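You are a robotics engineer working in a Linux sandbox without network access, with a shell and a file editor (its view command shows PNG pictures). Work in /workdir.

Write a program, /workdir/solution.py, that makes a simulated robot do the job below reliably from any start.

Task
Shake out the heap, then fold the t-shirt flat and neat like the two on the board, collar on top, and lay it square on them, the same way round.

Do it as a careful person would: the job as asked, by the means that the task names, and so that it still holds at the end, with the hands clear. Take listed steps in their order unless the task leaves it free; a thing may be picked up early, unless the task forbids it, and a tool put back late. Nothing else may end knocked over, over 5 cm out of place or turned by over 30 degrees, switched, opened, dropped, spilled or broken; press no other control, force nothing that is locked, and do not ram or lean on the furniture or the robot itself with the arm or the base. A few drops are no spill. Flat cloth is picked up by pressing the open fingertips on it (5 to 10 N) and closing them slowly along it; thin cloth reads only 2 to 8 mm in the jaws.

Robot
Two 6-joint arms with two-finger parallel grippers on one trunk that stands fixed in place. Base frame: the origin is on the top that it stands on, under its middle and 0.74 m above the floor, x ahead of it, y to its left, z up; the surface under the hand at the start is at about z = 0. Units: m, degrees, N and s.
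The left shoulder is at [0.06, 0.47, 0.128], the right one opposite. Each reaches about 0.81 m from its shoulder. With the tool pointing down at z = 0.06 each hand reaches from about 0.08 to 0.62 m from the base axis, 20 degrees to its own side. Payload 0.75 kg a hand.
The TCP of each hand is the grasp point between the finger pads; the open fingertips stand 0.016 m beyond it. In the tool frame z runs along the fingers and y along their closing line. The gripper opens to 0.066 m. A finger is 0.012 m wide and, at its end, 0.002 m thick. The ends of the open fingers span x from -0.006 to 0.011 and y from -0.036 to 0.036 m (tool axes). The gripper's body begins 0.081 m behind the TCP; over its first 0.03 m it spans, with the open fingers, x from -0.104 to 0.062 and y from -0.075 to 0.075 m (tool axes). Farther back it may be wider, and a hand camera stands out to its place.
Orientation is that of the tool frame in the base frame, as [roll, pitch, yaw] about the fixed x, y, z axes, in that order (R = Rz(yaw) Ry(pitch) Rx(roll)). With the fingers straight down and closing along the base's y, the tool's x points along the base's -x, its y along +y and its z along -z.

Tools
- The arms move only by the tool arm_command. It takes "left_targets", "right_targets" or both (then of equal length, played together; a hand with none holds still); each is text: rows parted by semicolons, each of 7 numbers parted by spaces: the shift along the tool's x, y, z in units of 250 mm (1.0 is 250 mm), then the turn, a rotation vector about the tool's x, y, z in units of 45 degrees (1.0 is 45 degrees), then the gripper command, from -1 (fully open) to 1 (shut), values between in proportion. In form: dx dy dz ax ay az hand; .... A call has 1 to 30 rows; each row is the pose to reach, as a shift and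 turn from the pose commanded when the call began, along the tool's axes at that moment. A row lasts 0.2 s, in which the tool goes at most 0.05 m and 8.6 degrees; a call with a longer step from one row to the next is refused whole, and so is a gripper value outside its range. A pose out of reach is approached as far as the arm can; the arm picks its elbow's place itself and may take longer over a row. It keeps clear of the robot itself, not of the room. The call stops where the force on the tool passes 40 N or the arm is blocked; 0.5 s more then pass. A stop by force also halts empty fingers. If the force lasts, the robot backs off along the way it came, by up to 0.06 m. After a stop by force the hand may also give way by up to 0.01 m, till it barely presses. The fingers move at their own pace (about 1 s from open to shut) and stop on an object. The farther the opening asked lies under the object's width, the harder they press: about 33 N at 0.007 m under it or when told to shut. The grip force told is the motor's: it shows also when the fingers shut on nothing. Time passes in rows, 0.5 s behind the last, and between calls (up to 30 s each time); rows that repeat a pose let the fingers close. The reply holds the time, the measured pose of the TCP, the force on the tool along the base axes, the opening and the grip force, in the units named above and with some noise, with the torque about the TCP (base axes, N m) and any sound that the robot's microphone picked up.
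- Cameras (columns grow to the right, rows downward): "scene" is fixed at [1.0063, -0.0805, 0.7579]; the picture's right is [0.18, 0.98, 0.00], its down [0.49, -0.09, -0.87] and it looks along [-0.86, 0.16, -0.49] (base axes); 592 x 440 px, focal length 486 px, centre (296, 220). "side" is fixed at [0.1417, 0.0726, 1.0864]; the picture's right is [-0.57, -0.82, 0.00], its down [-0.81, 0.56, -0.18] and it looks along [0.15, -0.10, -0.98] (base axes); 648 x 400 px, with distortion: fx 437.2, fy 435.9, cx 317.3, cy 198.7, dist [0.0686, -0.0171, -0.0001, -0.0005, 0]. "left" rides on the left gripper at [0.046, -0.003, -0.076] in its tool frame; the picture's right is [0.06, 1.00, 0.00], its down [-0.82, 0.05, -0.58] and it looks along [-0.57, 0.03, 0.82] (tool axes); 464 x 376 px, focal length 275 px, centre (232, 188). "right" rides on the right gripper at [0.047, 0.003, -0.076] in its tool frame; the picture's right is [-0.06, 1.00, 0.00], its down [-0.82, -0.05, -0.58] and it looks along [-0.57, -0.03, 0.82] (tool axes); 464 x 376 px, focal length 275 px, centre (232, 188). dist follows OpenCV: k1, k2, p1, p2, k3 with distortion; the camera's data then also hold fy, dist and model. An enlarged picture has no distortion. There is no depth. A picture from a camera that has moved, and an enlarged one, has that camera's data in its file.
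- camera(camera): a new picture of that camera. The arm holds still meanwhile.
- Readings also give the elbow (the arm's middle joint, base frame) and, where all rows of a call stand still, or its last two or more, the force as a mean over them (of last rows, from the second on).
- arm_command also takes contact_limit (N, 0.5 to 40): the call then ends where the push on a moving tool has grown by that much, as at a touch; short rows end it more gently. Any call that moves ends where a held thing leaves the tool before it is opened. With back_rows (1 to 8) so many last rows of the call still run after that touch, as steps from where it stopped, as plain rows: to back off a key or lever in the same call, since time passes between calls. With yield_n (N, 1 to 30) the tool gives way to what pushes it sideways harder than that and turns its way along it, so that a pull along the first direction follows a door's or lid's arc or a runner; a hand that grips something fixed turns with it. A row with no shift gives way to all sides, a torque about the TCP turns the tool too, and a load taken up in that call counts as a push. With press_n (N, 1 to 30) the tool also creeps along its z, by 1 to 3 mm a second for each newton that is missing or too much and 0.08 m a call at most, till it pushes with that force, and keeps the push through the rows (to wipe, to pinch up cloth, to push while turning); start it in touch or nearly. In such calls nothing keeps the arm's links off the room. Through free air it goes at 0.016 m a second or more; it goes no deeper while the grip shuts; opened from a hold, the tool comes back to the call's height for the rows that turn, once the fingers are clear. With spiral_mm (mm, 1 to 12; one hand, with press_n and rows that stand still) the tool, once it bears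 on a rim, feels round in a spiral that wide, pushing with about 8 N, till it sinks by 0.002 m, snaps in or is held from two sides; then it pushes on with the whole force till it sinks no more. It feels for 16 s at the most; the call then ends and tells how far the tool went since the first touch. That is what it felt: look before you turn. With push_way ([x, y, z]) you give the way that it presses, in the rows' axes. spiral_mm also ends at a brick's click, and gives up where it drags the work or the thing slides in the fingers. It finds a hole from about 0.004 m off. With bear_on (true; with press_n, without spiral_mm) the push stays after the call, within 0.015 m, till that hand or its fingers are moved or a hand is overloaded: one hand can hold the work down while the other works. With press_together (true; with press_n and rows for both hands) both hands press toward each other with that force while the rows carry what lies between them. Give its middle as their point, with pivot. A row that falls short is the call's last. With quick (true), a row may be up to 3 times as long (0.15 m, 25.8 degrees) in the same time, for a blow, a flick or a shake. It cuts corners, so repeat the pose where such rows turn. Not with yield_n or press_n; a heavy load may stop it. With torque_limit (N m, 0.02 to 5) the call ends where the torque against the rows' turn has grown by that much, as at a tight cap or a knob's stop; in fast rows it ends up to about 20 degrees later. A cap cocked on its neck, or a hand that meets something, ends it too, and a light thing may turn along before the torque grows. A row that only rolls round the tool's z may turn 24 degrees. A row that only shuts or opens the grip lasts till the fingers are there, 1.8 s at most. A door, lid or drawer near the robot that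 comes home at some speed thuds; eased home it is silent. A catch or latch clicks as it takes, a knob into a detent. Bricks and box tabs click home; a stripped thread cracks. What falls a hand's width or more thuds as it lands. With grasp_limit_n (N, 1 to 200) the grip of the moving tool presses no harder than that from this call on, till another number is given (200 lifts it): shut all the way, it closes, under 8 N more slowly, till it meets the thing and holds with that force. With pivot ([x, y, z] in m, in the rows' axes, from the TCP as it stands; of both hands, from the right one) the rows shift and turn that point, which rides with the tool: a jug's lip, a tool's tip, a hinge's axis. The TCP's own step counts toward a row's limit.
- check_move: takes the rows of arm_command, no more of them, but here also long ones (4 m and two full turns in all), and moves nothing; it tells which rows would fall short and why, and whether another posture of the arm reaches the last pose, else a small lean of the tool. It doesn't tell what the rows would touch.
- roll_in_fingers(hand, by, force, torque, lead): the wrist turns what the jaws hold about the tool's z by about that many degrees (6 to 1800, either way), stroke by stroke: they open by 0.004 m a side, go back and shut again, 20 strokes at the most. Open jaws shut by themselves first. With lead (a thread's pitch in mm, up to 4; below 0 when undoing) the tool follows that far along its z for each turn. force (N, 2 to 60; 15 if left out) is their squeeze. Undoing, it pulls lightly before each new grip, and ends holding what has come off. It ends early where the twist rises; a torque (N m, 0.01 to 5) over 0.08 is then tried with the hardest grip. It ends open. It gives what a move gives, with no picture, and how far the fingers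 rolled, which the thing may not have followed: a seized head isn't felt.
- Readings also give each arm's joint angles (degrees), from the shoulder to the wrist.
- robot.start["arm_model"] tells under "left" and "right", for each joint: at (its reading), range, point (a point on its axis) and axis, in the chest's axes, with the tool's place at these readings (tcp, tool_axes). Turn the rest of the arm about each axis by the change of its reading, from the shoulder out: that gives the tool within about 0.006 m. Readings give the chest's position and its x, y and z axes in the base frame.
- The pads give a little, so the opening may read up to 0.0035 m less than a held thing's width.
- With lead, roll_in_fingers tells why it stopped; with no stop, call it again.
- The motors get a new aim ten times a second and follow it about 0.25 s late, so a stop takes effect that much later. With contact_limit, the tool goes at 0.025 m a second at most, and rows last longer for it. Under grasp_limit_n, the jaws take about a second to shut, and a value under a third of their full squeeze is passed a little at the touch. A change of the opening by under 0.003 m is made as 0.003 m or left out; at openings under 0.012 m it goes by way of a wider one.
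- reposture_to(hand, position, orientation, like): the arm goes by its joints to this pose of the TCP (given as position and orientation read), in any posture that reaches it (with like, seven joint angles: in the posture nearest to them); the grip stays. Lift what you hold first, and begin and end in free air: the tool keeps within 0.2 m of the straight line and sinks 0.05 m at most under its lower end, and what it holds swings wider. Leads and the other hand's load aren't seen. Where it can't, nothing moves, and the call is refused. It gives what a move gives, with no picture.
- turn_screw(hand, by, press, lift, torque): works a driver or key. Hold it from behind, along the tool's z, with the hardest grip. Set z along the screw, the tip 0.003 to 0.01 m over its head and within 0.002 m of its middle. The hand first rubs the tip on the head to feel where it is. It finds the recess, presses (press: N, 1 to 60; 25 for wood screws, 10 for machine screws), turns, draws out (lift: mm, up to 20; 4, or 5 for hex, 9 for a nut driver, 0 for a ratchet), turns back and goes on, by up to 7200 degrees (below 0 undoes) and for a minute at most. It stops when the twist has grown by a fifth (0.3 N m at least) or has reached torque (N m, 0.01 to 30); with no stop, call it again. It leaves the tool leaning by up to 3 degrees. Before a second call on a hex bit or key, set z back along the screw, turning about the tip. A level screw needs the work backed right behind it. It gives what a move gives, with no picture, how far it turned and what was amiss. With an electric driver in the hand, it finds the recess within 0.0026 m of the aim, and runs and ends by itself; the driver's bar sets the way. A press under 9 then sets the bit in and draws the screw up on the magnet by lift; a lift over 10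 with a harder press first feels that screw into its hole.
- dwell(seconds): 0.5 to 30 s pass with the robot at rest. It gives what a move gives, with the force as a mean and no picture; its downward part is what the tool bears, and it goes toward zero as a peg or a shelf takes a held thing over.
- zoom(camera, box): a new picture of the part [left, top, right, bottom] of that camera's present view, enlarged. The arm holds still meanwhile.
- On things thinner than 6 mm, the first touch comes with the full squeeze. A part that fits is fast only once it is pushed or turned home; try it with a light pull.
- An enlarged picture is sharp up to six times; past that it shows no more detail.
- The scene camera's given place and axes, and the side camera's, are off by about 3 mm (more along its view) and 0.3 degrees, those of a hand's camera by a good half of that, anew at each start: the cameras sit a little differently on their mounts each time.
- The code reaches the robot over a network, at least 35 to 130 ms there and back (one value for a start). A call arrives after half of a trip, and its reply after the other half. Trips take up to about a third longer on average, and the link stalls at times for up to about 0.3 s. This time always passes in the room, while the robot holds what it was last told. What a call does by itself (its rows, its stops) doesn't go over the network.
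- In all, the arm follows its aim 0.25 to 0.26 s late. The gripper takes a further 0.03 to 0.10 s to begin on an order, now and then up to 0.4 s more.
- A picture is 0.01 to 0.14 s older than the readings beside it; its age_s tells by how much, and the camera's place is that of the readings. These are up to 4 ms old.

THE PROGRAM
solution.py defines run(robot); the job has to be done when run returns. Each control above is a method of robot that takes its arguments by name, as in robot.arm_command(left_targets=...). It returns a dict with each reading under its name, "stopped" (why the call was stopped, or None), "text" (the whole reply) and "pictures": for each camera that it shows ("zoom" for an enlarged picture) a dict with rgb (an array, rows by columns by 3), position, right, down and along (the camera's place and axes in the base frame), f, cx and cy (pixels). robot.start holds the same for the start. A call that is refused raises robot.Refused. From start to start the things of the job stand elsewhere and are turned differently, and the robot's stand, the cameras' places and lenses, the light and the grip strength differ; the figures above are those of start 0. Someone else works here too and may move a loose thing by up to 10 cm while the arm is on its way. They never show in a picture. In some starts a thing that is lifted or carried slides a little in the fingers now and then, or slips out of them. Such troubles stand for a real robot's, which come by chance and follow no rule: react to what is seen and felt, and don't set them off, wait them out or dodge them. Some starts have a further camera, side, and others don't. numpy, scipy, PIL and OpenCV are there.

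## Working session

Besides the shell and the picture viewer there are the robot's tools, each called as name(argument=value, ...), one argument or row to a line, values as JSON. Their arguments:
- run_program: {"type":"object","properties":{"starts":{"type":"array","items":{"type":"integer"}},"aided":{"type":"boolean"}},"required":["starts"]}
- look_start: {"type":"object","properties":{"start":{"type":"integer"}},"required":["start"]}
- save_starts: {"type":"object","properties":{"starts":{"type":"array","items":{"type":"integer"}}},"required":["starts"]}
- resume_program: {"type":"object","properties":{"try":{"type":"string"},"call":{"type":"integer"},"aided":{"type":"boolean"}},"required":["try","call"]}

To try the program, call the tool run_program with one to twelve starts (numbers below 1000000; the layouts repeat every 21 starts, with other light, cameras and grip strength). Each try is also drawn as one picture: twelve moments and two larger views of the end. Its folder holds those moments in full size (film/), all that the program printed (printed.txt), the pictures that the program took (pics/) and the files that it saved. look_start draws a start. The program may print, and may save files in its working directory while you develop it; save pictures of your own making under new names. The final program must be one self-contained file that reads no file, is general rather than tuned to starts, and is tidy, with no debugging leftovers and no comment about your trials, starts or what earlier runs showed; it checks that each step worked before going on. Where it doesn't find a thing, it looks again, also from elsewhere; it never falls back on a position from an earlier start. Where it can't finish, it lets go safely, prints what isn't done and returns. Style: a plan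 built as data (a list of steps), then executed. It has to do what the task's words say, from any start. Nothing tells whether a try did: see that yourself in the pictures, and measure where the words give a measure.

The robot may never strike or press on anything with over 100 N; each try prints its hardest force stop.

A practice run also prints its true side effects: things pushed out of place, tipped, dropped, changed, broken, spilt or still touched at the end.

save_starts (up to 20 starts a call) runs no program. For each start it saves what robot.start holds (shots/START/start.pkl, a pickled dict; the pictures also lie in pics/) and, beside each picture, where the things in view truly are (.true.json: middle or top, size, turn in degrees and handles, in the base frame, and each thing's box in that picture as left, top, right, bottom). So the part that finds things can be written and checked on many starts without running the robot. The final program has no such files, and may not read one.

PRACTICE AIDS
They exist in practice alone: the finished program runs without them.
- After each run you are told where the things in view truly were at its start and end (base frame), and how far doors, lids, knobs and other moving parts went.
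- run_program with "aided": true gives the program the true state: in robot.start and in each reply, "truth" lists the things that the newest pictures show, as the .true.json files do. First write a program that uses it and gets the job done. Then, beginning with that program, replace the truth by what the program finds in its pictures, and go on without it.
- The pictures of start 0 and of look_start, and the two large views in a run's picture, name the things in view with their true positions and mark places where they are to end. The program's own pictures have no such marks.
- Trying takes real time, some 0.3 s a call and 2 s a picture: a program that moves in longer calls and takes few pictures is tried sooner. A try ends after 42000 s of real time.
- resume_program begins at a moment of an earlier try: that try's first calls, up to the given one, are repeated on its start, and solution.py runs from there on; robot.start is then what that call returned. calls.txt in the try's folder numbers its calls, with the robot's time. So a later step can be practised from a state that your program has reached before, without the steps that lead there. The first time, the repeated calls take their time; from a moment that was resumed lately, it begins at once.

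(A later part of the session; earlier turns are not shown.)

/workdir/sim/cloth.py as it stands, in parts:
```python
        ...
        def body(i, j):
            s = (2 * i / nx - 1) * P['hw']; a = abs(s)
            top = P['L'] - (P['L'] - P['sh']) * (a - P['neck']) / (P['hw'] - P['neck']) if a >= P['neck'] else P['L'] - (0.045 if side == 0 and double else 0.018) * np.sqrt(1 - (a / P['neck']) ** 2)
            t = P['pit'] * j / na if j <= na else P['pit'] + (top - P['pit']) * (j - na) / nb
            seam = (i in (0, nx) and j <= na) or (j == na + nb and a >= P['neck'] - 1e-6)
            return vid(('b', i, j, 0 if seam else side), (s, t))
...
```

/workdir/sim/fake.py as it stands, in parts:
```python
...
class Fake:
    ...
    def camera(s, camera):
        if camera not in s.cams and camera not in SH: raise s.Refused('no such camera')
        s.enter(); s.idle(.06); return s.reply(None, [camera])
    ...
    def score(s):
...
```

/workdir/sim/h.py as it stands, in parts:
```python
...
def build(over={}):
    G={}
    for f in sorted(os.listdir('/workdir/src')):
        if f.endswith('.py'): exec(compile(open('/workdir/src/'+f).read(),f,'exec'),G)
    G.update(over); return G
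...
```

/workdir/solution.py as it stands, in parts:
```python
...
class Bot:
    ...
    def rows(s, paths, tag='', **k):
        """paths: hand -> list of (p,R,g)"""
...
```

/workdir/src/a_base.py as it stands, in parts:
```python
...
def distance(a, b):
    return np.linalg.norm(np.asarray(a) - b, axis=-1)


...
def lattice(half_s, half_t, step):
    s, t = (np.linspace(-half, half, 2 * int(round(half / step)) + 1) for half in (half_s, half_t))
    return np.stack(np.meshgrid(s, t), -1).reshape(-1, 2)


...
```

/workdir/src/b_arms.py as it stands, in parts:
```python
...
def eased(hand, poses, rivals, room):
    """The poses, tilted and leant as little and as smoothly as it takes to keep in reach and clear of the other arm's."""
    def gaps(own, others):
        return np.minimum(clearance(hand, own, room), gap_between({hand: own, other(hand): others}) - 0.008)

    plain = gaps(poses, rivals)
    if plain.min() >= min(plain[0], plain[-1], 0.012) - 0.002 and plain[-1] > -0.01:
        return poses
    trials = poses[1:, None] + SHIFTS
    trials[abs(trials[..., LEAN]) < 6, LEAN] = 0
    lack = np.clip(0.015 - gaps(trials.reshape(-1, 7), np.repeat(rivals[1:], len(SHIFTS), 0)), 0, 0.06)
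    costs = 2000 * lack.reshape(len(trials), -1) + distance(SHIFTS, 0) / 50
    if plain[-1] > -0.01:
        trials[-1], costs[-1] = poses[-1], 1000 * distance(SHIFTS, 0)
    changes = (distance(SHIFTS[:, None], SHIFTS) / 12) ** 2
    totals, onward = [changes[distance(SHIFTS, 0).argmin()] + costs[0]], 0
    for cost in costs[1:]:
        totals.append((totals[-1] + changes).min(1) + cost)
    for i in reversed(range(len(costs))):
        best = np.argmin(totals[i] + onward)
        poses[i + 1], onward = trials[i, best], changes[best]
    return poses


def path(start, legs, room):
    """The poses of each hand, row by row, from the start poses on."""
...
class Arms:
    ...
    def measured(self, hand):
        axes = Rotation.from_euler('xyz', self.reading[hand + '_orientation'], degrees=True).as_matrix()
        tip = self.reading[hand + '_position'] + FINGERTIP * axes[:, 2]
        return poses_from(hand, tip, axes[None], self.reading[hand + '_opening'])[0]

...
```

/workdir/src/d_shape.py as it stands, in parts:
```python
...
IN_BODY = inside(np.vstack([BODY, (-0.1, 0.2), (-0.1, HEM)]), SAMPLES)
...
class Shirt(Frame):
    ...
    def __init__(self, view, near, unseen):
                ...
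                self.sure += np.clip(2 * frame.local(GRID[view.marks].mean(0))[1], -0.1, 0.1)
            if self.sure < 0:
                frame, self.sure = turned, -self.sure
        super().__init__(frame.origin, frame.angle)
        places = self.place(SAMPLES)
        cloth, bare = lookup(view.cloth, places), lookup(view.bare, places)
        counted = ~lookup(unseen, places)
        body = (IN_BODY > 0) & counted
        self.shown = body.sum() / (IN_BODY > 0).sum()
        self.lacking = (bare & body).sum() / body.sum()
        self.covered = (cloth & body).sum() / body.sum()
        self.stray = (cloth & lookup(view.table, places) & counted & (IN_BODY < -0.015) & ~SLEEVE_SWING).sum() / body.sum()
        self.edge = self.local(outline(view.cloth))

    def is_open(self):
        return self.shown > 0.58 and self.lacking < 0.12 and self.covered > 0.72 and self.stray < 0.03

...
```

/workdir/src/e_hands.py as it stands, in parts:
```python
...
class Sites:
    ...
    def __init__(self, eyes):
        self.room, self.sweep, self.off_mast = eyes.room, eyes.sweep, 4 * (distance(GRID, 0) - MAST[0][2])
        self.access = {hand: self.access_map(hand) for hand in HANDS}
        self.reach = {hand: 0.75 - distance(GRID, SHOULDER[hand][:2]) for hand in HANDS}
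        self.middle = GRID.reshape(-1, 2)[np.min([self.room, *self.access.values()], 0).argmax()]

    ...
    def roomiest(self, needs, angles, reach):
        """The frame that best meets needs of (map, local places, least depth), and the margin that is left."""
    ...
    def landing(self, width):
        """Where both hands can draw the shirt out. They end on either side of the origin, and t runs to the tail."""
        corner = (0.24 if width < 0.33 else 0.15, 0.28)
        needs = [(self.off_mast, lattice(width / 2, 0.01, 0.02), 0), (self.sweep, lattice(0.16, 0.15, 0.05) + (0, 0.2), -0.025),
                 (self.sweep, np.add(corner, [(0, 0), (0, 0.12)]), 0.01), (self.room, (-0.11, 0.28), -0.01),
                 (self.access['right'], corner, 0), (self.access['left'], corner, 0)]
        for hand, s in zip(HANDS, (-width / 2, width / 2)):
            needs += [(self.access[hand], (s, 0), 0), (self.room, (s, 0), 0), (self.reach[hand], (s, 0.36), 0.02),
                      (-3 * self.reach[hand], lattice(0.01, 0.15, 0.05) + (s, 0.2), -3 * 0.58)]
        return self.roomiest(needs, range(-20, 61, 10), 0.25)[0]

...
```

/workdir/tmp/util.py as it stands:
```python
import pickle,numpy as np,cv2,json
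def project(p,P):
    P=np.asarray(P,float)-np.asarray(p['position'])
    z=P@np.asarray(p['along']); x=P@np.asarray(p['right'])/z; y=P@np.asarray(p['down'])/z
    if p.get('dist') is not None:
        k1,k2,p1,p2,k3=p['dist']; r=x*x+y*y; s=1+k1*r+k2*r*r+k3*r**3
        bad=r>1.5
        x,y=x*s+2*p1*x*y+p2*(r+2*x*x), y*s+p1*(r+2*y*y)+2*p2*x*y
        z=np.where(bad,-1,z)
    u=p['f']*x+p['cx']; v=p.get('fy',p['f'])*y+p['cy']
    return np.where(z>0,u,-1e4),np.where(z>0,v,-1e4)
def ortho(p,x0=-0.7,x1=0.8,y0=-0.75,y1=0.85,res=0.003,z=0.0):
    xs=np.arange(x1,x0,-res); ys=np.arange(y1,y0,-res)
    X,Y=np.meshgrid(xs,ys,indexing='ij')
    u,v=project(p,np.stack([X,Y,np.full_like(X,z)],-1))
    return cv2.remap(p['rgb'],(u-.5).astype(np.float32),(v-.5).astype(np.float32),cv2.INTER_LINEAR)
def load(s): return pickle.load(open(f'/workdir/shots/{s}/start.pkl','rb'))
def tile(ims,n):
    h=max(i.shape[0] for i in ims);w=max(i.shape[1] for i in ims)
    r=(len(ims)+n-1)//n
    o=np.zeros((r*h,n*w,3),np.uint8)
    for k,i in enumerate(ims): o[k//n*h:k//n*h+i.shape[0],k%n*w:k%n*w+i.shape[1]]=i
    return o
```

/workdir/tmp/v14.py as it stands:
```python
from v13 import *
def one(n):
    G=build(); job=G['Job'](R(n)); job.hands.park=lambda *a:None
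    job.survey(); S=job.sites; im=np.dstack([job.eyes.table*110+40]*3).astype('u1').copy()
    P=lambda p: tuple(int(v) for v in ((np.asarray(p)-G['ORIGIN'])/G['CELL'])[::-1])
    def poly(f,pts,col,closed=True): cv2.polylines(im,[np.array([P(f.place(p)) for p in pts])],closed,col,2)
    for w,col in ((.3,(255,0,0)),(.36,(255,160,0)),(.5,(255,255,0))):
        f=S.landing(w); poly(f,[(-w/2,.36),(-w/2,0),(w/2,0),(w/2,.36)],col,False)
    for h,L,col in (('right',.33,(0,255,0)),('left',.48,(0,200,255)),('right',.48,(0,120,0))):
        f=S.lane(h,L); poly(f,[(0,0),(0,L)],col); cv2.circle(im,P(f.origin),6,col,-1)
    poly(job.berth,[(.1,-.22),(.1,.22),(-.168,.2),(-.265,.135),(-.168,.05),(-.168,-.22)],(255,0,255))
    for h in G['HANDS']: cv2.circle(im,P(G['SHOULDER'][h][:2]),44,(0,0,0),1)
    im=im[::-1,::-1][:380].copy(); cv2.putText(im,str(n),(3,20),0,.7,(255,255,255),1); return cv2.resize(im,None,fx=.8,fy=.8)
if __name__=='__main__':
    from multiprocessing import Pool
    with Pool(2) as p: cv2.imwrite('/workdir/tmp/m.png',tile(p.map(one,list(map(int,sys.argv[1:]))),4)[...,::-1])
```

View /workdir/tmp/m.png

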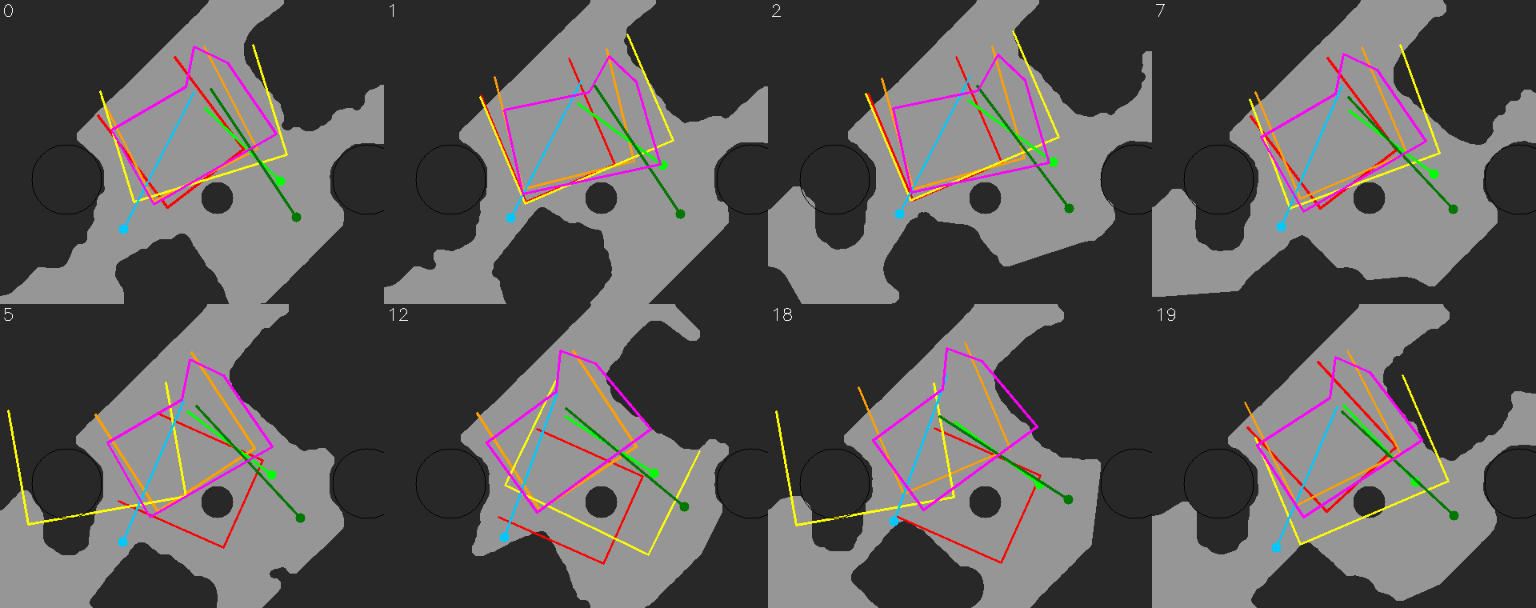

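```bash
cd /workdir; python - <<'E'
import re
p='src/e_hands.py'; s=open(p).read()
s=s.replace("""        self.room, self.sweep, self.off_mast = eyes.room, eyes.sweep, 4 * (distance(GRID, 0) - MAST[0][2])
""","""        self.room, self.sweep = eyes.room, eyes.sweep
        self.off_robot = 4 * np.min([distance(GRID, 0) - MAST[0][2], *(distance(GRID, foot[:2]) - 0.08 for foot in SHOULDER.values())], 0)
""")
s=s.replace("(self.off_mast, lattice(width / 2, 0.01, 0.02), 0)","(self.off_robot, lattice(width / 2, 0.1, 0.02) + (0, 0.1), 0)")
s=s.replace("self.off_mast","self.off_robot")
s=s.replace("return self.roomiest(needs, range(-20, 61, 10), 0.25)[0]","return self.roomiest(needs, range(5, 46, 10), 0.25)[0]")
open(p,'w').write(s)
p='src/b_arms.py'; s=open(p).read()
s=s.replace("""    plain = gaps(poses, rivals)
    if plain""","""    if distance(poses[0, :3], poses[-1, :3]) < 0.05:
        return poses
    plain = gaps(poses, rivals)
    if plain""")
open(p,'w').write(s)
E
cd tmp; OPENBLAS_NUM_THREADS=1 python v14.py 0 1 2 7 5 12 18 19 && echo ok; cd ..; head -20 runs/006_start20/calls.txt | cut -c1-200; ls runs/006_start20/pics | head -30; cat dev/lib0.py | head -80
```

```text
ok
1 1.6 s arm_command
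2 4.1 s arm_command
3 12.7 s arm_command
4 12.8 s camera
5 16.9 s arm_command
6 20.8 s arm_command
7 20.9 s camera
8 21.1 s camera
9 23.0 s arm_command
10 23.1 s camera
11 27.0 s arm_command
12 27.1 s camera
13 27.2 s camera
14 27.4 s camera
15 29.8 s arm_command
16 33.0 s arm_command
17 37.2 s arm_command
18 37.4 s camera
19 37.5 s camera
20 38.7 s arm_command
000_left.json
000_left.png
000_right.json
000_right.png
000_scene.json
000_scene.png
000_side.json
000_side.png
005_right.json
005_right.png
009_scene.json
009_scene.png
010_side.json
010_side.png
012_left.json
012_left.png
015_left.json
015_left.png
016_scene.json
016_scene.png
017_side.json
017_side.png
022_scene.json
022_scene.png
023_side.json
023_side.png
025_right.json
025_right.png
028_right.json
028_right.png
import time, json, pickle
import numpy as np, cv2
from scipy.spatial.transform import Rotation as Rot, Slerp

SH = {'left': np.array([0.06, 0.47, 0.128]), 'right': np.array([0.06, -0.47, 0.128])}
def unit(v):
    v = np.asarray(v, float); return v / np.linalg.norm(v)
def rpy(o): return Rot.from_euler('xyz', o, degrees=True).as_matrix()
def frame(z, x):
    z = unit(z); x = np.asarray(x, float); x = unit(x - z * (x @ z))
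    return np.stack([x, np.cross(z, x), z], 1)
def down(az, tilt=0.0, roll=0.0):
    """fingers down, leaning outward by tilt toward azimuth az; camera side toward -az, then rolled"""
    a = np.radians(az); t = np.radians(tilt)
    h = np.array([np.cos(a), np.sin(a), 0])
    z = h * np.sin(t) + np.array([0, 0, -np.cos(t)])
    x = -h * np.cos(t) + np.array([0, 0, -np.sin(t)])
    return frame(z, x) @ Rot.from_euler('z', roll, degrees=True).as_matrix()
def azim(hand, p):
    d = np.asarray(p)[:2] - SH[hand][:2]; return np.degrees(np.arctan2(d[1], d[0]))
def project(p, P):
    P = np.asarray(P, float) - np.asarray(p['position'])
    z = P @ np.asarray(p['along']); x = P @ np.asarray(p['right']) / z; y = P @ np.asarray(p['down']) / z
    if p.get('dist') is not None:
        k1, k2, p1, p2, k3 = p['dist']; r = x * x + y * y; s = 1 + k1 * r + k2 * r * r + k3 * r ** 3
        x, y = x * s + 2 * p1 * x * y + p2 * (r + 2 * x * x), y * s + p1 * (r + 2 * y * y) + 2 * p2 * x * y
    return np.stack([p['f'] * x + p['cx'], p.get('fy', p['f']) * y + p['cy']], -1)

LOG = open('log.txt', 'w')
def say(*a): print(*a, file=LOG, flush=True)
def planar_ok(h, p, tilt, margin=0.012):
    r = np.linalg.norm(np.asarray(p)[:2] - SH[h][:2]) - 0.2 * np.sin(np.radians(tilt)); z = p[2] - 0.128 + 0.2 * np.cos(np.radians(tilt))
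    d = np.hypot(r, z)
    if d > 0.6058 - margin or d < 0.12: return False
    a1 = np.degrees(np.arctan2(r, z) - np.arccos((0.3058 ** 2 + d * d - 0.09) / (2 * 0.3058 * d)))
    a2 = np.degrees(np.arctan2(r, z) + np.arccos((0.09 + d * d - 0.3058 ** 2) / (2 * 0.3 * d)))
    return -100 < a1 - 11.22 < 67 and 5 < 180 - tilt - a2 < 122
def min_tilt(h, p, pref=0):
    for t in sorted(range(0, 140, 2), key=lambda t: abs(t - pref)):
        if planar_ok(h, p, t): return t
    say('UNREACHABLE', h, p); return pref

class Bot:
    def __init__(s, robot):
        s.r = robot; s.last = robot.start; s.t0 = time.time(); s.n = 0
        s.cams = dict(robot.start.get('pictures', {}))
        s.p = {}; s.R = {}; s.g = {}
        for h in SH:
            s.sync(h); s.g[h] = -1.0 if s.last[h + '_opening'] > 0.03 else 1.0
    def pos(s, h): return np.array(s.last[h + '_position'])
    def rot(s, h): return rpy(s.last[h + '_orientation'])
    def sync(s, h): s.p[h] = s.pos(h); s.R[h] = s.rot(h)
    def log(s, tag, hs=SH):
        L = s.last; o = f"[{s.n} t={L['time_s']:.1f} w={time.time()-s.t0:.0f}] {tag} stop={L['stopped']}"
        for h in hs:
            o += f"\n    {h[0]} cmd={np.round(s.p[h],3).tolist()} p={L[h+'_position']} dR={np.round(np.degrees(Rot.from_matrix(s.rot(h)@s.R[h].T).as_rotvec()),1).tolist()} F={L[h+'_contact_force']} op={L[h+'_opening']} gf={L[h+'_grip_force']} q={L[h+'_joint angles']}"
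        say(o)
    def truth(s):
        for t in s.last.get('truth', []) or []:
            if 'shirt' in t['name'] and 'tub' not in t['name']: say('   TRUTH', t)
    def call(s, name, **k):
        s.n += 1
        r = getattr(s.r, name)(**k)
        if 'left_position' in r: s.last = r
        return r
    def rows(s, paths, tag='', **k):
        """paths: hand -> list of (p,R,g)"""
        n = max(len(v) for v in paths.values())
        paths = {h: list(v) + [v[-1]] * (n - len(v)) for h, v in paths.items()}
        for i in range(0, n, 30):
            a = {}
            for h, v in paths.items():
                t = []
                for p, R, g in v[i:i + 30]:
                    d = s.R[h].T @ (p - s.p[h]) / 0.25
                    w = Rot.from_matrix(s.R[h].T @ R).as_rotvec() / (np.pi / 4)
                    t.append(' '.join(f'{x:.5f}' for x in [*d, *w, g]))
                a[h + '_targets'] = '; '.join(t)
            r = s.call('arm_command', **a, **k)
            for h, v in paths.items():
```

View /workdir/tmp/m.png

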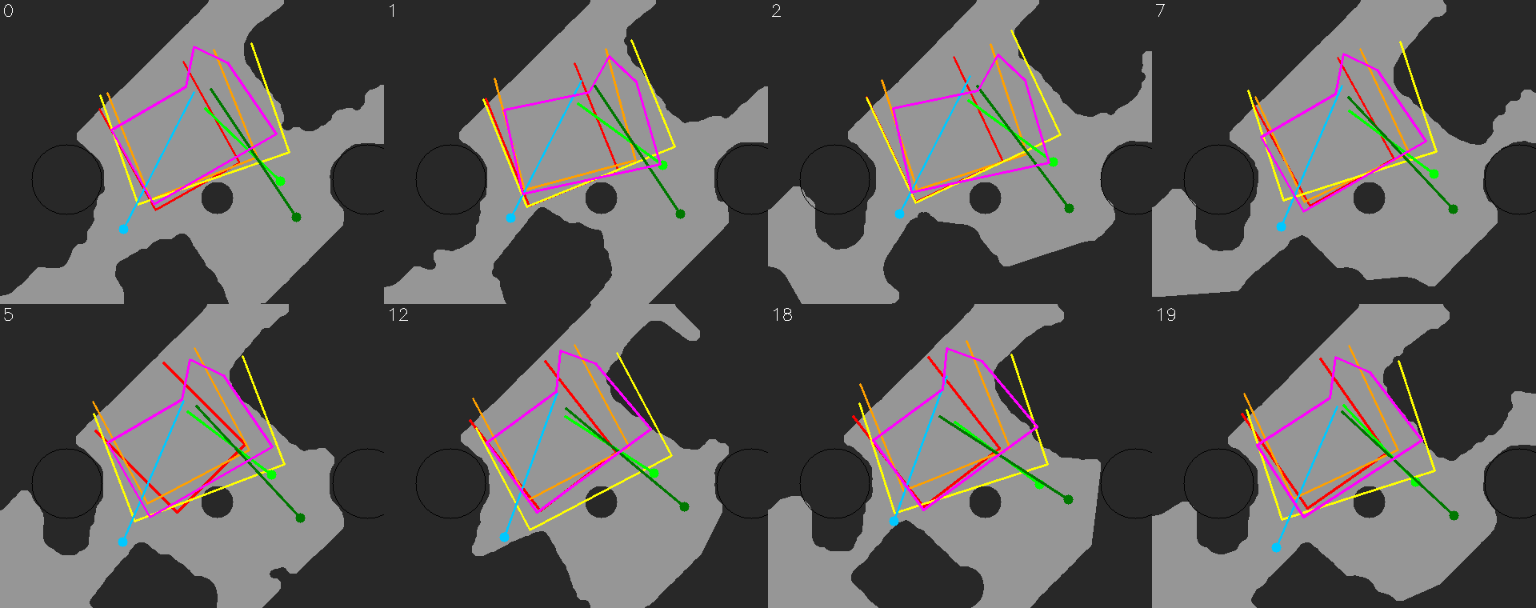

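```bash
cd /workdir/sim; time python h.py 1 3 heap 5:3 19:5 12:8 18:7 0:0 1:1 HEAP_TOP=0.035 ghost=2 PX=160 2>&1 | cut -c1-700
```

```text
5:3 t=38 awake=34 calls=27 wall=7 ['TROUBLE there is no way to take hold of the shirt @spread:176/regrip:135/co2:31/cheapest_of:19/soft:23/require:10'] []
19:5 t=87 awake=82 calls=50 wall=14 ['TROUBLE the shirt does not open @spread:179'] []
12:8 t=76 awake=62 calls=52 wall=12 ['!the shirt does not lie open', 'TROUBLE there is no room for the hands @fold_first_side:206/lay2:43/lay:157/carry:91/route:83/ch2:37/cheapest:42'] []
18:7 t=87 awake=69 calls=56 wall=13 ['!the shirt does not lie open', 'TROUBLE a move fell short @fold_first_side:199/look:56/park:119/move:178/send:205'] [(83.1, "SHORT ('left', 'joint 6 at its end') row 5/9 [-0.06  0.16  0.04] [-0.43 -0.35 -0.84]")]
0:0 t=123 awake=93 calls=83 wall=17 ['!the shirt does not lie open'] [(30.2, 'JOINT JUMP left [-134.  -36.  156.    1.   31.  -75.] [-109.  -36.  160.  -51.   37.   -7.]'), (31.2, 'JOINT JUMP left [-106.  -39.  153.  -43.   49.  -16.] [-128.  -39.  147.   -9.   47.  -63.]')]
1:1 t=98 awake=84 calls=61 wall=14 ['!the shirt does not lie open'] [(29.4, 'overstretch')]
real	0m40.978s
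user	1m16.180s
sys	0m0.653s
```

View /workdir/tmp/o.png

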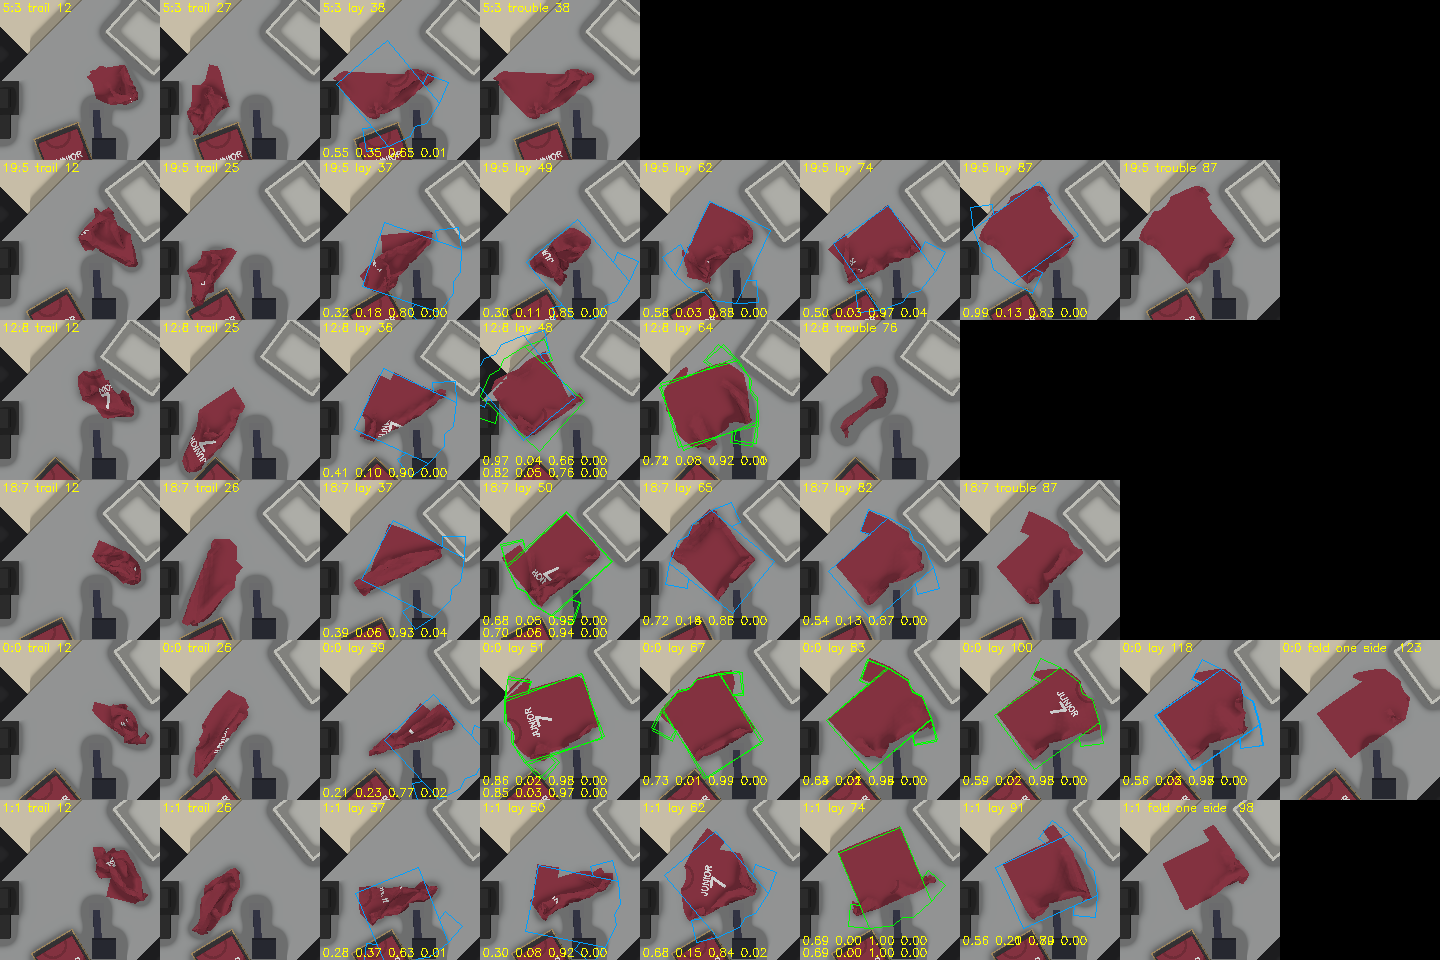

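```bash
cd /workdir; python - <<'E'
p='src/d_shape.py'; s=open(p).read()
s=s.replace("""        self.shown = body.sum() / (IN_BODY > 0).sum()
""","""        self.shown = body.sum() / (IN_BODY > 0).sum() + 0.1 * (near is not None)
""")
open(p,'w').write(s)
E
cat > dev/shim.py <<'E'


# ---- development shim
import json, sys, time, traceback
_run, _LOG, _T0 = run, open('log.txt', 'w'), time.time()
def say(*a): print(*a, file=_LOG, flush=True)
def r3(v, n=3): return np.round(np.asarray(v, float), n).tolist()
class TimeUp(BaseException): pass
class Logged:
    def __init__(s, robot):
        s.r, s.start, s.Refused, s.n, s.cpu, s.t, s.last = robot, robot.start, robot.Refused, 0, time.process_time(), 0, robot.start
    def __getattr__(s, name):
        def call(**k):
            if time.time() - _T0 > CAP * 60 and not FINISHING[0]: raise TimeUp()
            cpu = time.process_time() - s.cpu; s.n += 1
            try: r = getattr(s.r, name)(**k)
            except s.Refused as e: s.n -= 1; say('REFUSED', name, e); raise
            finally: s.cpu = time.process_time()
            s.t = r.get('time_s', s.t); s.last = r
            where = '/'.join(f.name for f in traceback.extract_stack()[:-1] if f.name not in ('run', 'call', 'send', 'move', '<module>', 'w', '<listcomp>', 'co2'))
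            where = where.split('/')[-3:]
            o = f"[{s.n} t={s.t:.1f} w={time.time()-_T0:.0f} cpu={cpu:.2f}] {name} {'/'.join(where)} " + ' '.join(f'{a}={v.count(";")+1 if a.endswith("targets") else v}' for a, v in k.items())
            if r.get('stopped'): o += f" STOP={r['stopped']}"
            for h in HANDS:
                if h + '_targets' in k:
                    o += f"\n     {h[0]} p={r[h+'_position']} o={r[h+'_orientation']} F={r[h+'_contact_force']} op={r[h+'_opening']} gf={r[h+'_grip_force']} q={[round(q) for q in r[h+'_joint angles']]}"
            if name == 'arm_command':
                extra = [l for l in r['text'].splitlines() if not l.startswith(('left_', 'right_', 'time_s', 'chest')) and l.strip()]
                if extra: o += '\n     TEXT ' + ' | '.join(extra)[:400]
            say(o)
            for t in r.get('truth') or []:
                if t['name'].endswith('t-shirt') and 'own_corners' in t and (name != 'camera' or k['camera'] != 'side'):
                    say('     TRUTH', json.dumps({a: t.get(a) for a in ('own_corners', 'neck', 'top_z', 'lies_open')}))
            return r
        return call
FINISHING = [False]
def run(robot):
    G = globals()
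    c = robot.start['pictures']['scene']['position'] if 'scene' in robot.start.get('pictures', {}) else (0, 0)
    V = VARIANTS.get((round(float(c[0]), 3), round(float(c[1]), 3)), {}); G.update(V); say('variant', V); print('variant', V)
    R = Logged(robot)
    for t in robot.start.get('truth') or []: say('START', t)
    def snap():
        if SNAP: R.camera(camera='scene')
    def after(cls, name, fn):
        old = getattr(cls, name)
        def w(self, *a, **k):
            o = old(self, *a, **k); fn(self, o, *a); return o
        setattr(cls, name, w)
    def sent(self, o, rows, options):
        for h, p in rows.items(): say(f'     {h[0]} aim={r3(p[-1,:3])} {r3(p[-1,3:6],0)} got={r3(self.measured(h)[:3])} {r3(self.measured(h)[3:6],0)}')
    after(Arms, 'send', sent)
    after(Hands, 'hoist', lambda *a: snap())
    after(Hands, 'carry', lambda self, o, *a: snap() if sys._getframe(2).f_code.co_name not in ('lay', 'trail') else 0)
    after(Shirt, '__init__', lambda s, o, *a: say(f'  SHIRT n={R.n} o={r3(s.origin)} a={s.angle:.1f} up={s.face_up} sure={s.sure:.2f} shown={s.shown:.2f} lack={s.lacking:.2f} cov={s.covered:.2f} stray={s.stray:.2f} open={s.is_open()} smax={s.edge[:,0].max():.3f}'))
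    after(Job, 'survey', lambda s, o: say(f'  BERTH {r3(s.berth.origin)} {s.berth.angle}'))
    after(Job, 'note_pile', lambda s, o, p: say(f'  PILE {r3(p.origin)} {p.angle:.1f}'))
    bx = G['box']
    def box2(*a):
        o = bx(*a); say(f'  BOX n={R.n} o={r3(o[0].origin)} a={o[0].angle:.1f} size={r3(o[1])} jut={r3(o[2])}'); return o
    G['box'] = box2
    req = G['require']
    def soft(c, m):
        if not c and sys._getframe(1).f_code.co_name in SOFT: say('  SOFT', m); print('soft:', m)
        else: req(c, m)
    G['require'] = soft
    def staged(name, fn):
        def w(job):
            say(f'== {name} t={R.t:.0f} n={R.n}')
            try: fn(job)
            except Trouble as e:
                say('  TROUBLE', e, '/'.join(f'{f.name}:{f.lineno}' for f in traceback.extract_tb(e.__traceback__)[1:])); print(f't={R.t:.0f} n={R.n}', end=' '); snap(); raise
        return w
    for i, (name, fn, *rest) in enumerate(PLAN):
        w = staged(name, fn); setattr(Job, fn.__name__, staged(name, getattr(Job, fn.__name__))); PLAN[i] = (name, getattr(Job, fn.__name__), *rest)
    try: _run(R)
    except TimeUp: print('TIME UP'); say('TIME UP')
    except Exception: say(traceback.format_exc()); print(traceback.format_exc()[-600:])
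    FINISHING[0] = True
    for cam in robot.start['pictures']:
        if cam in ('side', 'scene'): R.camera(camera=cam)
    print(f't={R.t:.0f} calls={R.n} wall={(time.time()-_T0)/60:.0f} min')
E
cat > dev/build.py <<'E'
"""python dev/build.py final | dev CAP=.. SOFT=.. [start:K=V,K=V ...]"""
import sys,os,pickle
src='\n\n\n'.join(open('/workdir/src/'+f).read().strip('\n') for f in sorted(os.listdir('/workdir/src')) if f.endswith('.py'))+'\n'
if sys.argv[1]!='final':
    o=dict(CAP=150,SOFT=(),SNAP=True); V={}
    for a in sys.argv[2:]:
        if a.split(':')[0].isdigit():
            n,v=a.split(':',1); c=pickle.load(open(f'/workdir/shots/{n}/start.pkl','rb'))['pictures']['scene']['position']
            V[round(float(c[0]),3),round(float(c[1]),3)]=eval(f'dict({v})')
        else: k,v=a.split('=',1); o[k]=eval(v)
    src+=open('/workdir/dev/shim.py').read()+''.join(f'{k} = {v!r}\n' for k,v in o.items())+f'VARIANTS = {V!r}\n'
open('/workdir/solution.py','w').write(src); compile(src,'solution.py','exec'); print(len(src.splitlines()),'lines')
E
python - <<'E'
import itertools,subprocess
starts=[0,1,2,7,21,22,23,28,3,4,6,8]
P=[(0.036,0.02,0.012),(0.05,0.016,0.019),(0.066,0.015,0.027)]
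a=[f'{n}:PINCH={p[0]},INSET={p[1]},GATHER={p[2]},HEM_END={h},LEAN_FOLD={l}' for n,(h,l,p) in zip(starts,itertools.product((-1,1),(35,15),P))]
print(a); open('/workdir/tmp/args','w').write(' '.join(a))
E
python dev/build.py dev CAP=140 "SOFT=('fold_second_side','fold_across')" $(cat tmp/args)
cat > sim/whole.py <<'E'
import sys,os
os.environ['OPENBLAS_NUM_THREADS']='1'
sys.path[:0]=['/workdir/sim','/workdir/tmp']
from fake import Fake
import numpy as np
os.chdir('/workdir/tmp'); G={}; exec(compile(open('/workdir/solution.py').read(),'solution.py','exec'),G)
G['HEAP_TOP']=.035; G['SETBACKS']=3
r=Fake(int(sys.argv[1]),int(sys.argv[2]),None,ghost=2,bend=.008,comp=.12); G['run'](r); print(r.notes,r.score())
E
cd sim; python whole.py 1 1; cut -c1-220 ../tmp/log.txt | grep -v '^     ' | tail -80
```

```text
['0:PINCH=0.036,INSET=0.02,GATHER=0.012,HEM_END=-1,LEAN_FOLD=35', '1:PINCH=0.05,INSET=0.016,GATHER=0.019,HEM_END=-1,LEAN_FOLD=35', '2:PINCH=0.066,INSET=0.015,GATHER=0.027,HEM_END=-1,LEAN_FOLD=35', '7:PINCH=0.036,INSET=0.02,GATHER=0.012,HEM_END=-1,LEAN_FOLD=15', '21:PINCH=0.05,INSET=0.016,GATHER=0.019,HEM_END=-1,LEAN_FOLD=15', '22:PINCH=0.066,INSET=0.015,GATHER=0.027,HEM_END=-1,LEAN_FOLD=15', '23:PINCH=0.036,INSET=0.02,GATHER=0.012,HEM_END=1,LEAN_FOLD=35', '28:PINCH=0.05,INSET=0.016,GATHER=0.019,HEM_END=1,LEAN_FOLD=35', '3:PINCH=0.066,INSET=0.015,GATHER=0.027,HEM_END=1,LEAN_FOLD=35', '4:PINCH=0.036,INSET=0.02,GATHER=0.012,HEM_END=1,LEAN_FOLD=15', '6:PINCH=0.05,INSET=0.016,GATHER=0.019,HEM_END=1,LEAN_FOLD=15', '8:PINCH=0.066,INSET=0.015,GATHER=0.027,HEM_END=1,LEAN_FOLD=15']
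1201 lines
variant {'PINCH': 0.05, 'INSET': 0.016, 'GATHER': 0.019, 'HEM_END': -1, 'LEAN_FOLD': 35}
t=31 n=24 Could not spread the shirt: a move was stopped: force.
t=81 n=56 Could not spread the shirt: a move was stopped: force.
Done.
t=219 calls=153 wall=0 min
[(30.7, 'overstretch'), (30.7, 'FORCE STOP right'), (65.6, 'JOINT JUMP left [-94.  -2. 142.  51.   6. -57.] [-94.   2. 143. -81.  -4.  75.]'), (67.7, 'JOINT JUMP left [-94.   4. 141. -82.  -4.  76.] [-93.  -2. 128.   5.  30.  -9.]'), (80.3, 'overstretch'), (80.3, 'FORCE STOP right')] {'ok': False, 'edges': [9, -29, 26, 59], 'size': [0.176, 0.277], 'neck': [-0.053, 0.094], 'up': False, 'fill': np.float64(0.65), 'top': 0.082}
[89 t=134.9 w=18 cpu=0.08] arm_command draw_out/lay/carry left_targets=17 right_targets=17 quick=True
[90 t=135.0 w=18 cpu=0.00] camera lay/look/sight camera=side
[91 t=135.2 w=18 cpu=0.03] camera lay/look/sight camera=scene
  SHIRT n=91 o=[0.104, 0.153] a=200.0 up=True sure=0.16 shown=0.72 lack=0.01 cov=0.98 stray=0.00 open=True smax=0.171
== fold one side in t=135 n=91
[92 t=138.6 w=18 cpu=0.18] arm_command fold_first_side/look/park left_targets=11 right_targets=11 quick=True
[93 t=138.7 w=18 cpu=0.00] camera look/look/sight camera=side
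[94 t=138.9 w=18 cpu=0.03] camera look/look/sight camera=scene
  SHIRT n=94 o=[0.104, 0.156] a=198.0 up=True sure=1.00 shown=0.82 lack=0.01 cov=0.98 stray=0.00 open=True smax=0.173
[95 t=140.9 w=18 cpu=0.19] arm_command fold_first_side/pinch left_targets=7 right_targets=7 quick=True
[96 t=142.1 w=18 cpu=0.00] arm_command fold_first_side/pinch left_targets=3 right_targets=3 quick=True
[97 t=142.3 w=18 cpu=0.00] camera has_moved/look/sight camera=side
[98 t=142.4 w=18 cpu=0.03] camera has_moved/look/sight camera=scene
[99 t=144.8 w=19 cpu=0.08] arm_command fold_first_side/pinch left_targets=6 right_targets=6 press_n=7
[100 t=148.2 w=19 cpu=0.07] arm_command fold_first_side/lay/hoist left_targets=14 right_targets=14 quick=True
[101 t=148.4 w=19 cpu=0.00] camera lay/<lambda>/snap camera=scene
[102 t=152.4 w=20 cpu=0.08] arm_command fold_first_side/lay/carry left_targets=17 right_targets=17 quick=True
[103 t=152.5 w=20 cpu=0.00] camera lay/look/sight camera=side
[104 t=152.7 w=20 cpu=0.03] camera lay/look/sight camera=scene
  SHIRT n=104 o=[0.15, 0.011] a=-61.0 up=True sure=1.00 shown=0.62 lack=0.03 cov=0.97 stray=0.00 open=True smax=0.246
[105 t=154.9 w=20 cpu=0.15] arm_command fold_first_side/carry left_targets=8 right_targets=8
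[106 t=155.0 w=20 cpu=0.00] camera fold_first_side/<lambda>/snap camera=scene
[107 t=158.0 w=20 cpu=0.01] arm_command fold_first_side/look/park left_targets=9 right_targets=9 quick=True
[108 t=158.2 w=20 cpu=0.00] camera look/look/sight camera=side
[109 t=158.3 w=20 cpu=0.03] camera look/look/sight camera=scene
  SHIRT n=109 o=[0.15, 0.011] a=-61.0 up=False sure=1.00 shown=0.62 lack=0.03 cov=0.97 stray=0.00 open=True smax=0.114
== fold the other side in t=158 n=109
[110 t=158.5 w=21 cpu=0.10] camera look/look/sight camera=side
[111 t=158.7 w=21 cpu=0.03] camera look/look/sight camera=scene
  SHIRT n=111 o=[0.15, 0.011] a=-61.0 up=False sure=1.00 shown=0.62 lack=0.03 cov=0.97 stray=0.00 open=True smax=0.114
[112 t=161.1 w=21 cpu=0.29] arm_command fold_second_side/pinch left_targets=9 right_targets=9 quick=True
[113 t=161.2 w=21 cpu=0.00] camera has_moved/look/sight camera=side
[114 t=161.4 w=21 cpu=0.03] camera has_moved/look/sight camera=scene
[115 t=163.8 w=21 cpu=0.08] arm_command fold_second_side/pinch left_targets=6 right_targets=6 press_n=7
[116 t=166.4 w=22 cpu=0.07] arm_command fold_second_side/carry left_targets=10 right_targets=10
[117 t=166.5 w=22 cpu=0.00] camera fold_second_side/<lambda>/snap camera=scene
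[118 t=169.5 w=22 cpu=0.01] arm_command fold_second_side/look/park left_targets=9 right_targets=9 quick=True
[119 t=169.7 w=22 cpu=0.00] camera look/look/sight camera=side
[120 t=169.8 w=22 cpu=0.03] camera look/look/sight camera=scene
  BOX n=120 o=[0.15, 0.014] a=-58.8 size=[0.195, 0.423] jut=[0.006, 0.011]
== fold the shirt across t=170 n=120
[121 t=170.0 w=22 cpu=0.07] camera look/look/sight camera=side
[122 t=170.1 w=22 cpu=0.03] camera look/look/sight camera=scene
  BOX n=122 o=[0.15, 0.014] a=-58.9 size=[0.195, 0.423] jut=[0.006, 0.011]
[123 t=172.9 w=22 cpu=0.24] arm_command fold_across/pinch left_targets=11 right_targets=11 quick=True
[124 t=173.1 w=22 cpu=0.00] camera has_moved/look/sight camera=side
[125 t=173.3 w=22 cpu=0.03] camera has_moved/look/sight camera=scene
[126 t=175.6 w=23 cpu=0.08] arm_command fold_across/pinch left_targets=6 right_targets=6 press_n=7
[127 t=182.2 w=24 cpu=0.29] arm_command fold_across/carry left_targets=30 right_targets=30 quick=True
[128 t=186.0 w=24 cpu=0.00] arm_command fold_across/carry left_targets=16 right_targets=16 quick=True
[129 t=186.2 w=24 cpu=0.00] camera fold_across/<lambda>/snap camera=scene
[130 t=189.6 w=24 cpu=0.01] arm_command fold_across/look/park left_targets=11 right_targets=11 quick=True
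[131 t=189.7 w=24 cpu=0.00] camera look/look/sight camera=side
[132 t=189.9 w=24 cpu=0.03] camera look/look/sight camera=scene
  BOX n=132 o=[0.194, -0.063] a=-59.3 size=[0.196, 0.238] jut=[0.006, 0.011]
== find the pile t=190 n=132
[133 t=192.7 w=24 cpu=0.07] arm_command find_pile/glimpse left_targets=11 quick=True
[134 t=192.9 w=24 cpu=0.00] camera find_pile/glimpse/sight camera=left
[135 t=194.5 w=24 cpu=0.05] arm_command find_pile/glimpse left_targets=5 quick=True
[136 t=194.6 w=24 cpu=0.00] camera find_pile/glimpse/sight camera=left
[137 t=196.0 w=25 cpu=0.05] arm_command find_pile/glimpse left_targets=4 quick=True
[138 t=196.2 w=25 cpu=0.00] camera find_pile/glimpse/sight camera=left
[139 t=197.6 w=25 cpu=0.06] arm_command find_pile/glimpse left_targets=4 quick=True
[140 t=197.7 w=25 cpu=0.00] camera find_pile/glimpse/sight camera=left
  PILE [-0.276, 0.155] 31.8
[141 t=200.3 w=25 cpu=0.08] arm_command find_pile/park left_targets=10 right_targets=10 quick=True
== lay the shirt on the pile t=200 n=141
[142 t=200.5 w=25 cpu=0.00] camera look/look/sight camera=side
[143 t=200.7 w=25 cpu=0.03] camera look/look/sight camera=scene
  BOX n=143 o=[0.194, -0.063] a=-59.3 size=[0.196, 0.238] jut=[0.006, 0.011]
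[144 t=202.9 w=25 cpu=0.07] arm_command stack/pinch left_targets=8 quick=True
[145 t=203.0 w=25 cpu=0.00] camera has_moved/look/sight camera=side
[146 t=203.2 w=25 cpu=0.03] camera has_moved/look/sight camera=scene
[147 t=205.6 w=25 cpu=0.07] arm_command stack/pinch left_targets=6 press_n=7
[148 t=212.2 w=26 cpu=0.05] arm_command stack/carry left_targets=30
[149 t=215.0 w=26 cpu=0.00] arm_command stack/carry left_targets=11
[150 t=215.1 w=26 cpu=0.00] camera stack/<lambda>/snap camera=scene
[151 t=218.5 w=26 cpu=0.05] arm_command stack/park left_targets=11 right_targets=11 quick=True
[152 t=218.7 w=26 cpu=0.00] camera  camera=scene
[153 t=218.8 w=26 cpu=0.00] camera  camera=side
```

```bash
cd /workdir; grep -B12 -A5 "STOP=" tmp/log.txt | cut -c1-200 | head -60
```

```text
     l p=[0.2195, 0.1099, 0.6064] o=[163.1, 79.5, 96.3] F=[2.6, 1.3, 2.2] op=0.0066 gf=10.0 q=[-66, -25, 89, -1, 36, 4]
     l aim=[0.224, 0.093, 0.61] [80.0, 0.0, 3.0] got=[0.226, 0.095, 0.604] [80.0, 0.0, 3.0]
[19 t=23.3 w=5 cpu=0.00] camera trail/<lambda>/snap camera=scene
[20 t=26.5 w=6 cpu=0.01] arm_command shake_out/trail/carry left_targets=13 quick=True
     l p=[-0.0924, 0.3018, 0.0818] o=[-179.9, 0.1, 110.5] F=[1.3, -2.3, 1.3] op=0.0066 gf=10.0 q=[-120, -27, 136, 0, 65, -55]
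     l aim=[-0.095, 0.3, 0.07] [0.0, 0.0, -63.0] got=[-0.092, 0.302, 0.066] [0.0, -0.0, -63.0]
[21 t=26.7 w=6 cpu=0.00] camera trail/look/sight camera=side
[22 t=26.9 w=6 cpu=0.03] camera trail/look/sight camera=scene
== spread the shirt t=27 n=22
[23 t=28.9 w=6 cpu=0.10] arm_command spread/regrip/pinch right_targets=7 quick=True
     r p=[0.2293, 0.0344, 0.0561] o=[-180.0, 0.0, -138.0] F=[5.6, 0.3, -3.1] op=0.05 gf=0.0 q=[71, 37, 55, 0, 88, 29]
     r aim=[0.229, 0.034, 0.039] [0.0, 0.0, 29.0] got=[0.229, 0.034, 0.04] [0.0, 0.0, 29.0]
[24 t=31.2 w=6 cpu=0.00] arm_command spread/regrip/pinch right_targets=6 press_n=7 STOP=force
     r p=[0.2158, 0.0423, 0.0221] o=[-180.0, 0.0, -138.0] F=[-6.5, 5.8, 8.6] op=0.0046 gf=10.0 q=[72, 43, 64, 0, 73, 30]
  TROUBLE a move was stopped: force spread:987/regrip:947/pinch:700/move:320/w:1163/send:347
[25 t=31.3 w=6 cpu=0.00] camera snap camera=scene
== shake out the heap t=31 n=25
[26 t=34.7 w=6 cpu=0.05] arm_command pick_up/look/park left_targets=11 right_targets=11 quick=True
--
[51 t=71.0 w=10 cpu=0.00] camera lay/<lambda>/snap camera=scene
[52 t=75.0 w=11 cpu=0.08] arm_command draw_out/lay/carry left_targets=17 right_targets=17 quick=True
     l p=[-0.0118, 0.1917, 0.0417] o=[180.0, 0.0, 104.4] F=[3.8, -1.1, -4.8] op=0.0034 gf=10.0 q=[-104, -7, 126, 0, 61, -29]
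     r p=[0.1535, -0.1611, 0.0409] o=[180.0, 0.0, -149.9] F=[-0.9, 2.7, -3.1] op=0.0034 gf=10.0 q=[73, 0, 118, 0, 62, 43]
     l aim=[-0.013, 0.192, 0.03] [0.0, 0.0, -29.0] got=[-0.012, 0.192, 0.026] [0.0, 0.0, -29.0]
     r aim=[0.153, -0.162, 0.03] [0.0, 0.0, 43.0] got=[0.154, -0.161, 0.025] [0.0, -0.0, 43.0]
[53 t=75.2 w=11 cpu=0.00] camera lay/look/sight camera=side
[54 t=75.3 w=11 cpu=0.03] camera lay/look/sight camera=scene
  SHIRT n=54 o=[0.049, -0.024] a=241.0 up=False sure=0.10 shown=0.39 lack=0.18 cov=0.82 stray=0.00 open=False smax=0.213
[55 t=78.5 w=11 cpu=0.32] arm_command spread/regrip/pinch right_targets=10 quick=True
     r p=[0.2313, 0.0815, 0.0499] o=[-173.6, 4.8, -53.7] F=[-1.3, 0.1, 3.7] op=0.05 gf=0.0 q=[73, 42, 48, 0, 81, -53]
     r aim=[0.23, 0.086, 0.039] [8.0, 0.0, -53.0] got=[0.232, 0.084, 0.034] [8.0, -0.0, -53.0]
[56 t=80.8 w=11 cpu=0.00] arm_command spread/regrip/pinch right_targets=6 press_n=7 STOP=force
     r p=[0.2095, 0.0926, 0.0221] o=[180.0, 0.0, -53.7] F=[-7.4, 4.7, 3.3] op=0.0034 gf=10.0 q=[74, 57, 37, 0, 86, -52]
  TROUBLE a move was stopped: force spread:987/regrip:947/pinch:700/move:320/w:1163/send:347
[57 t=81.0 w=12 cpu=0.00] camera snap camera=scene
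== shake out the heap t=81 n=57
[58 t=84.4 w=12 cpu=0.06] arm_command pick_up/look/park left_targets=11 right_targets=11 quick=True
```

```bash
cd /workdir
mkdir -p hist; cp -r src hist/r008
```

```text
(no output)
```

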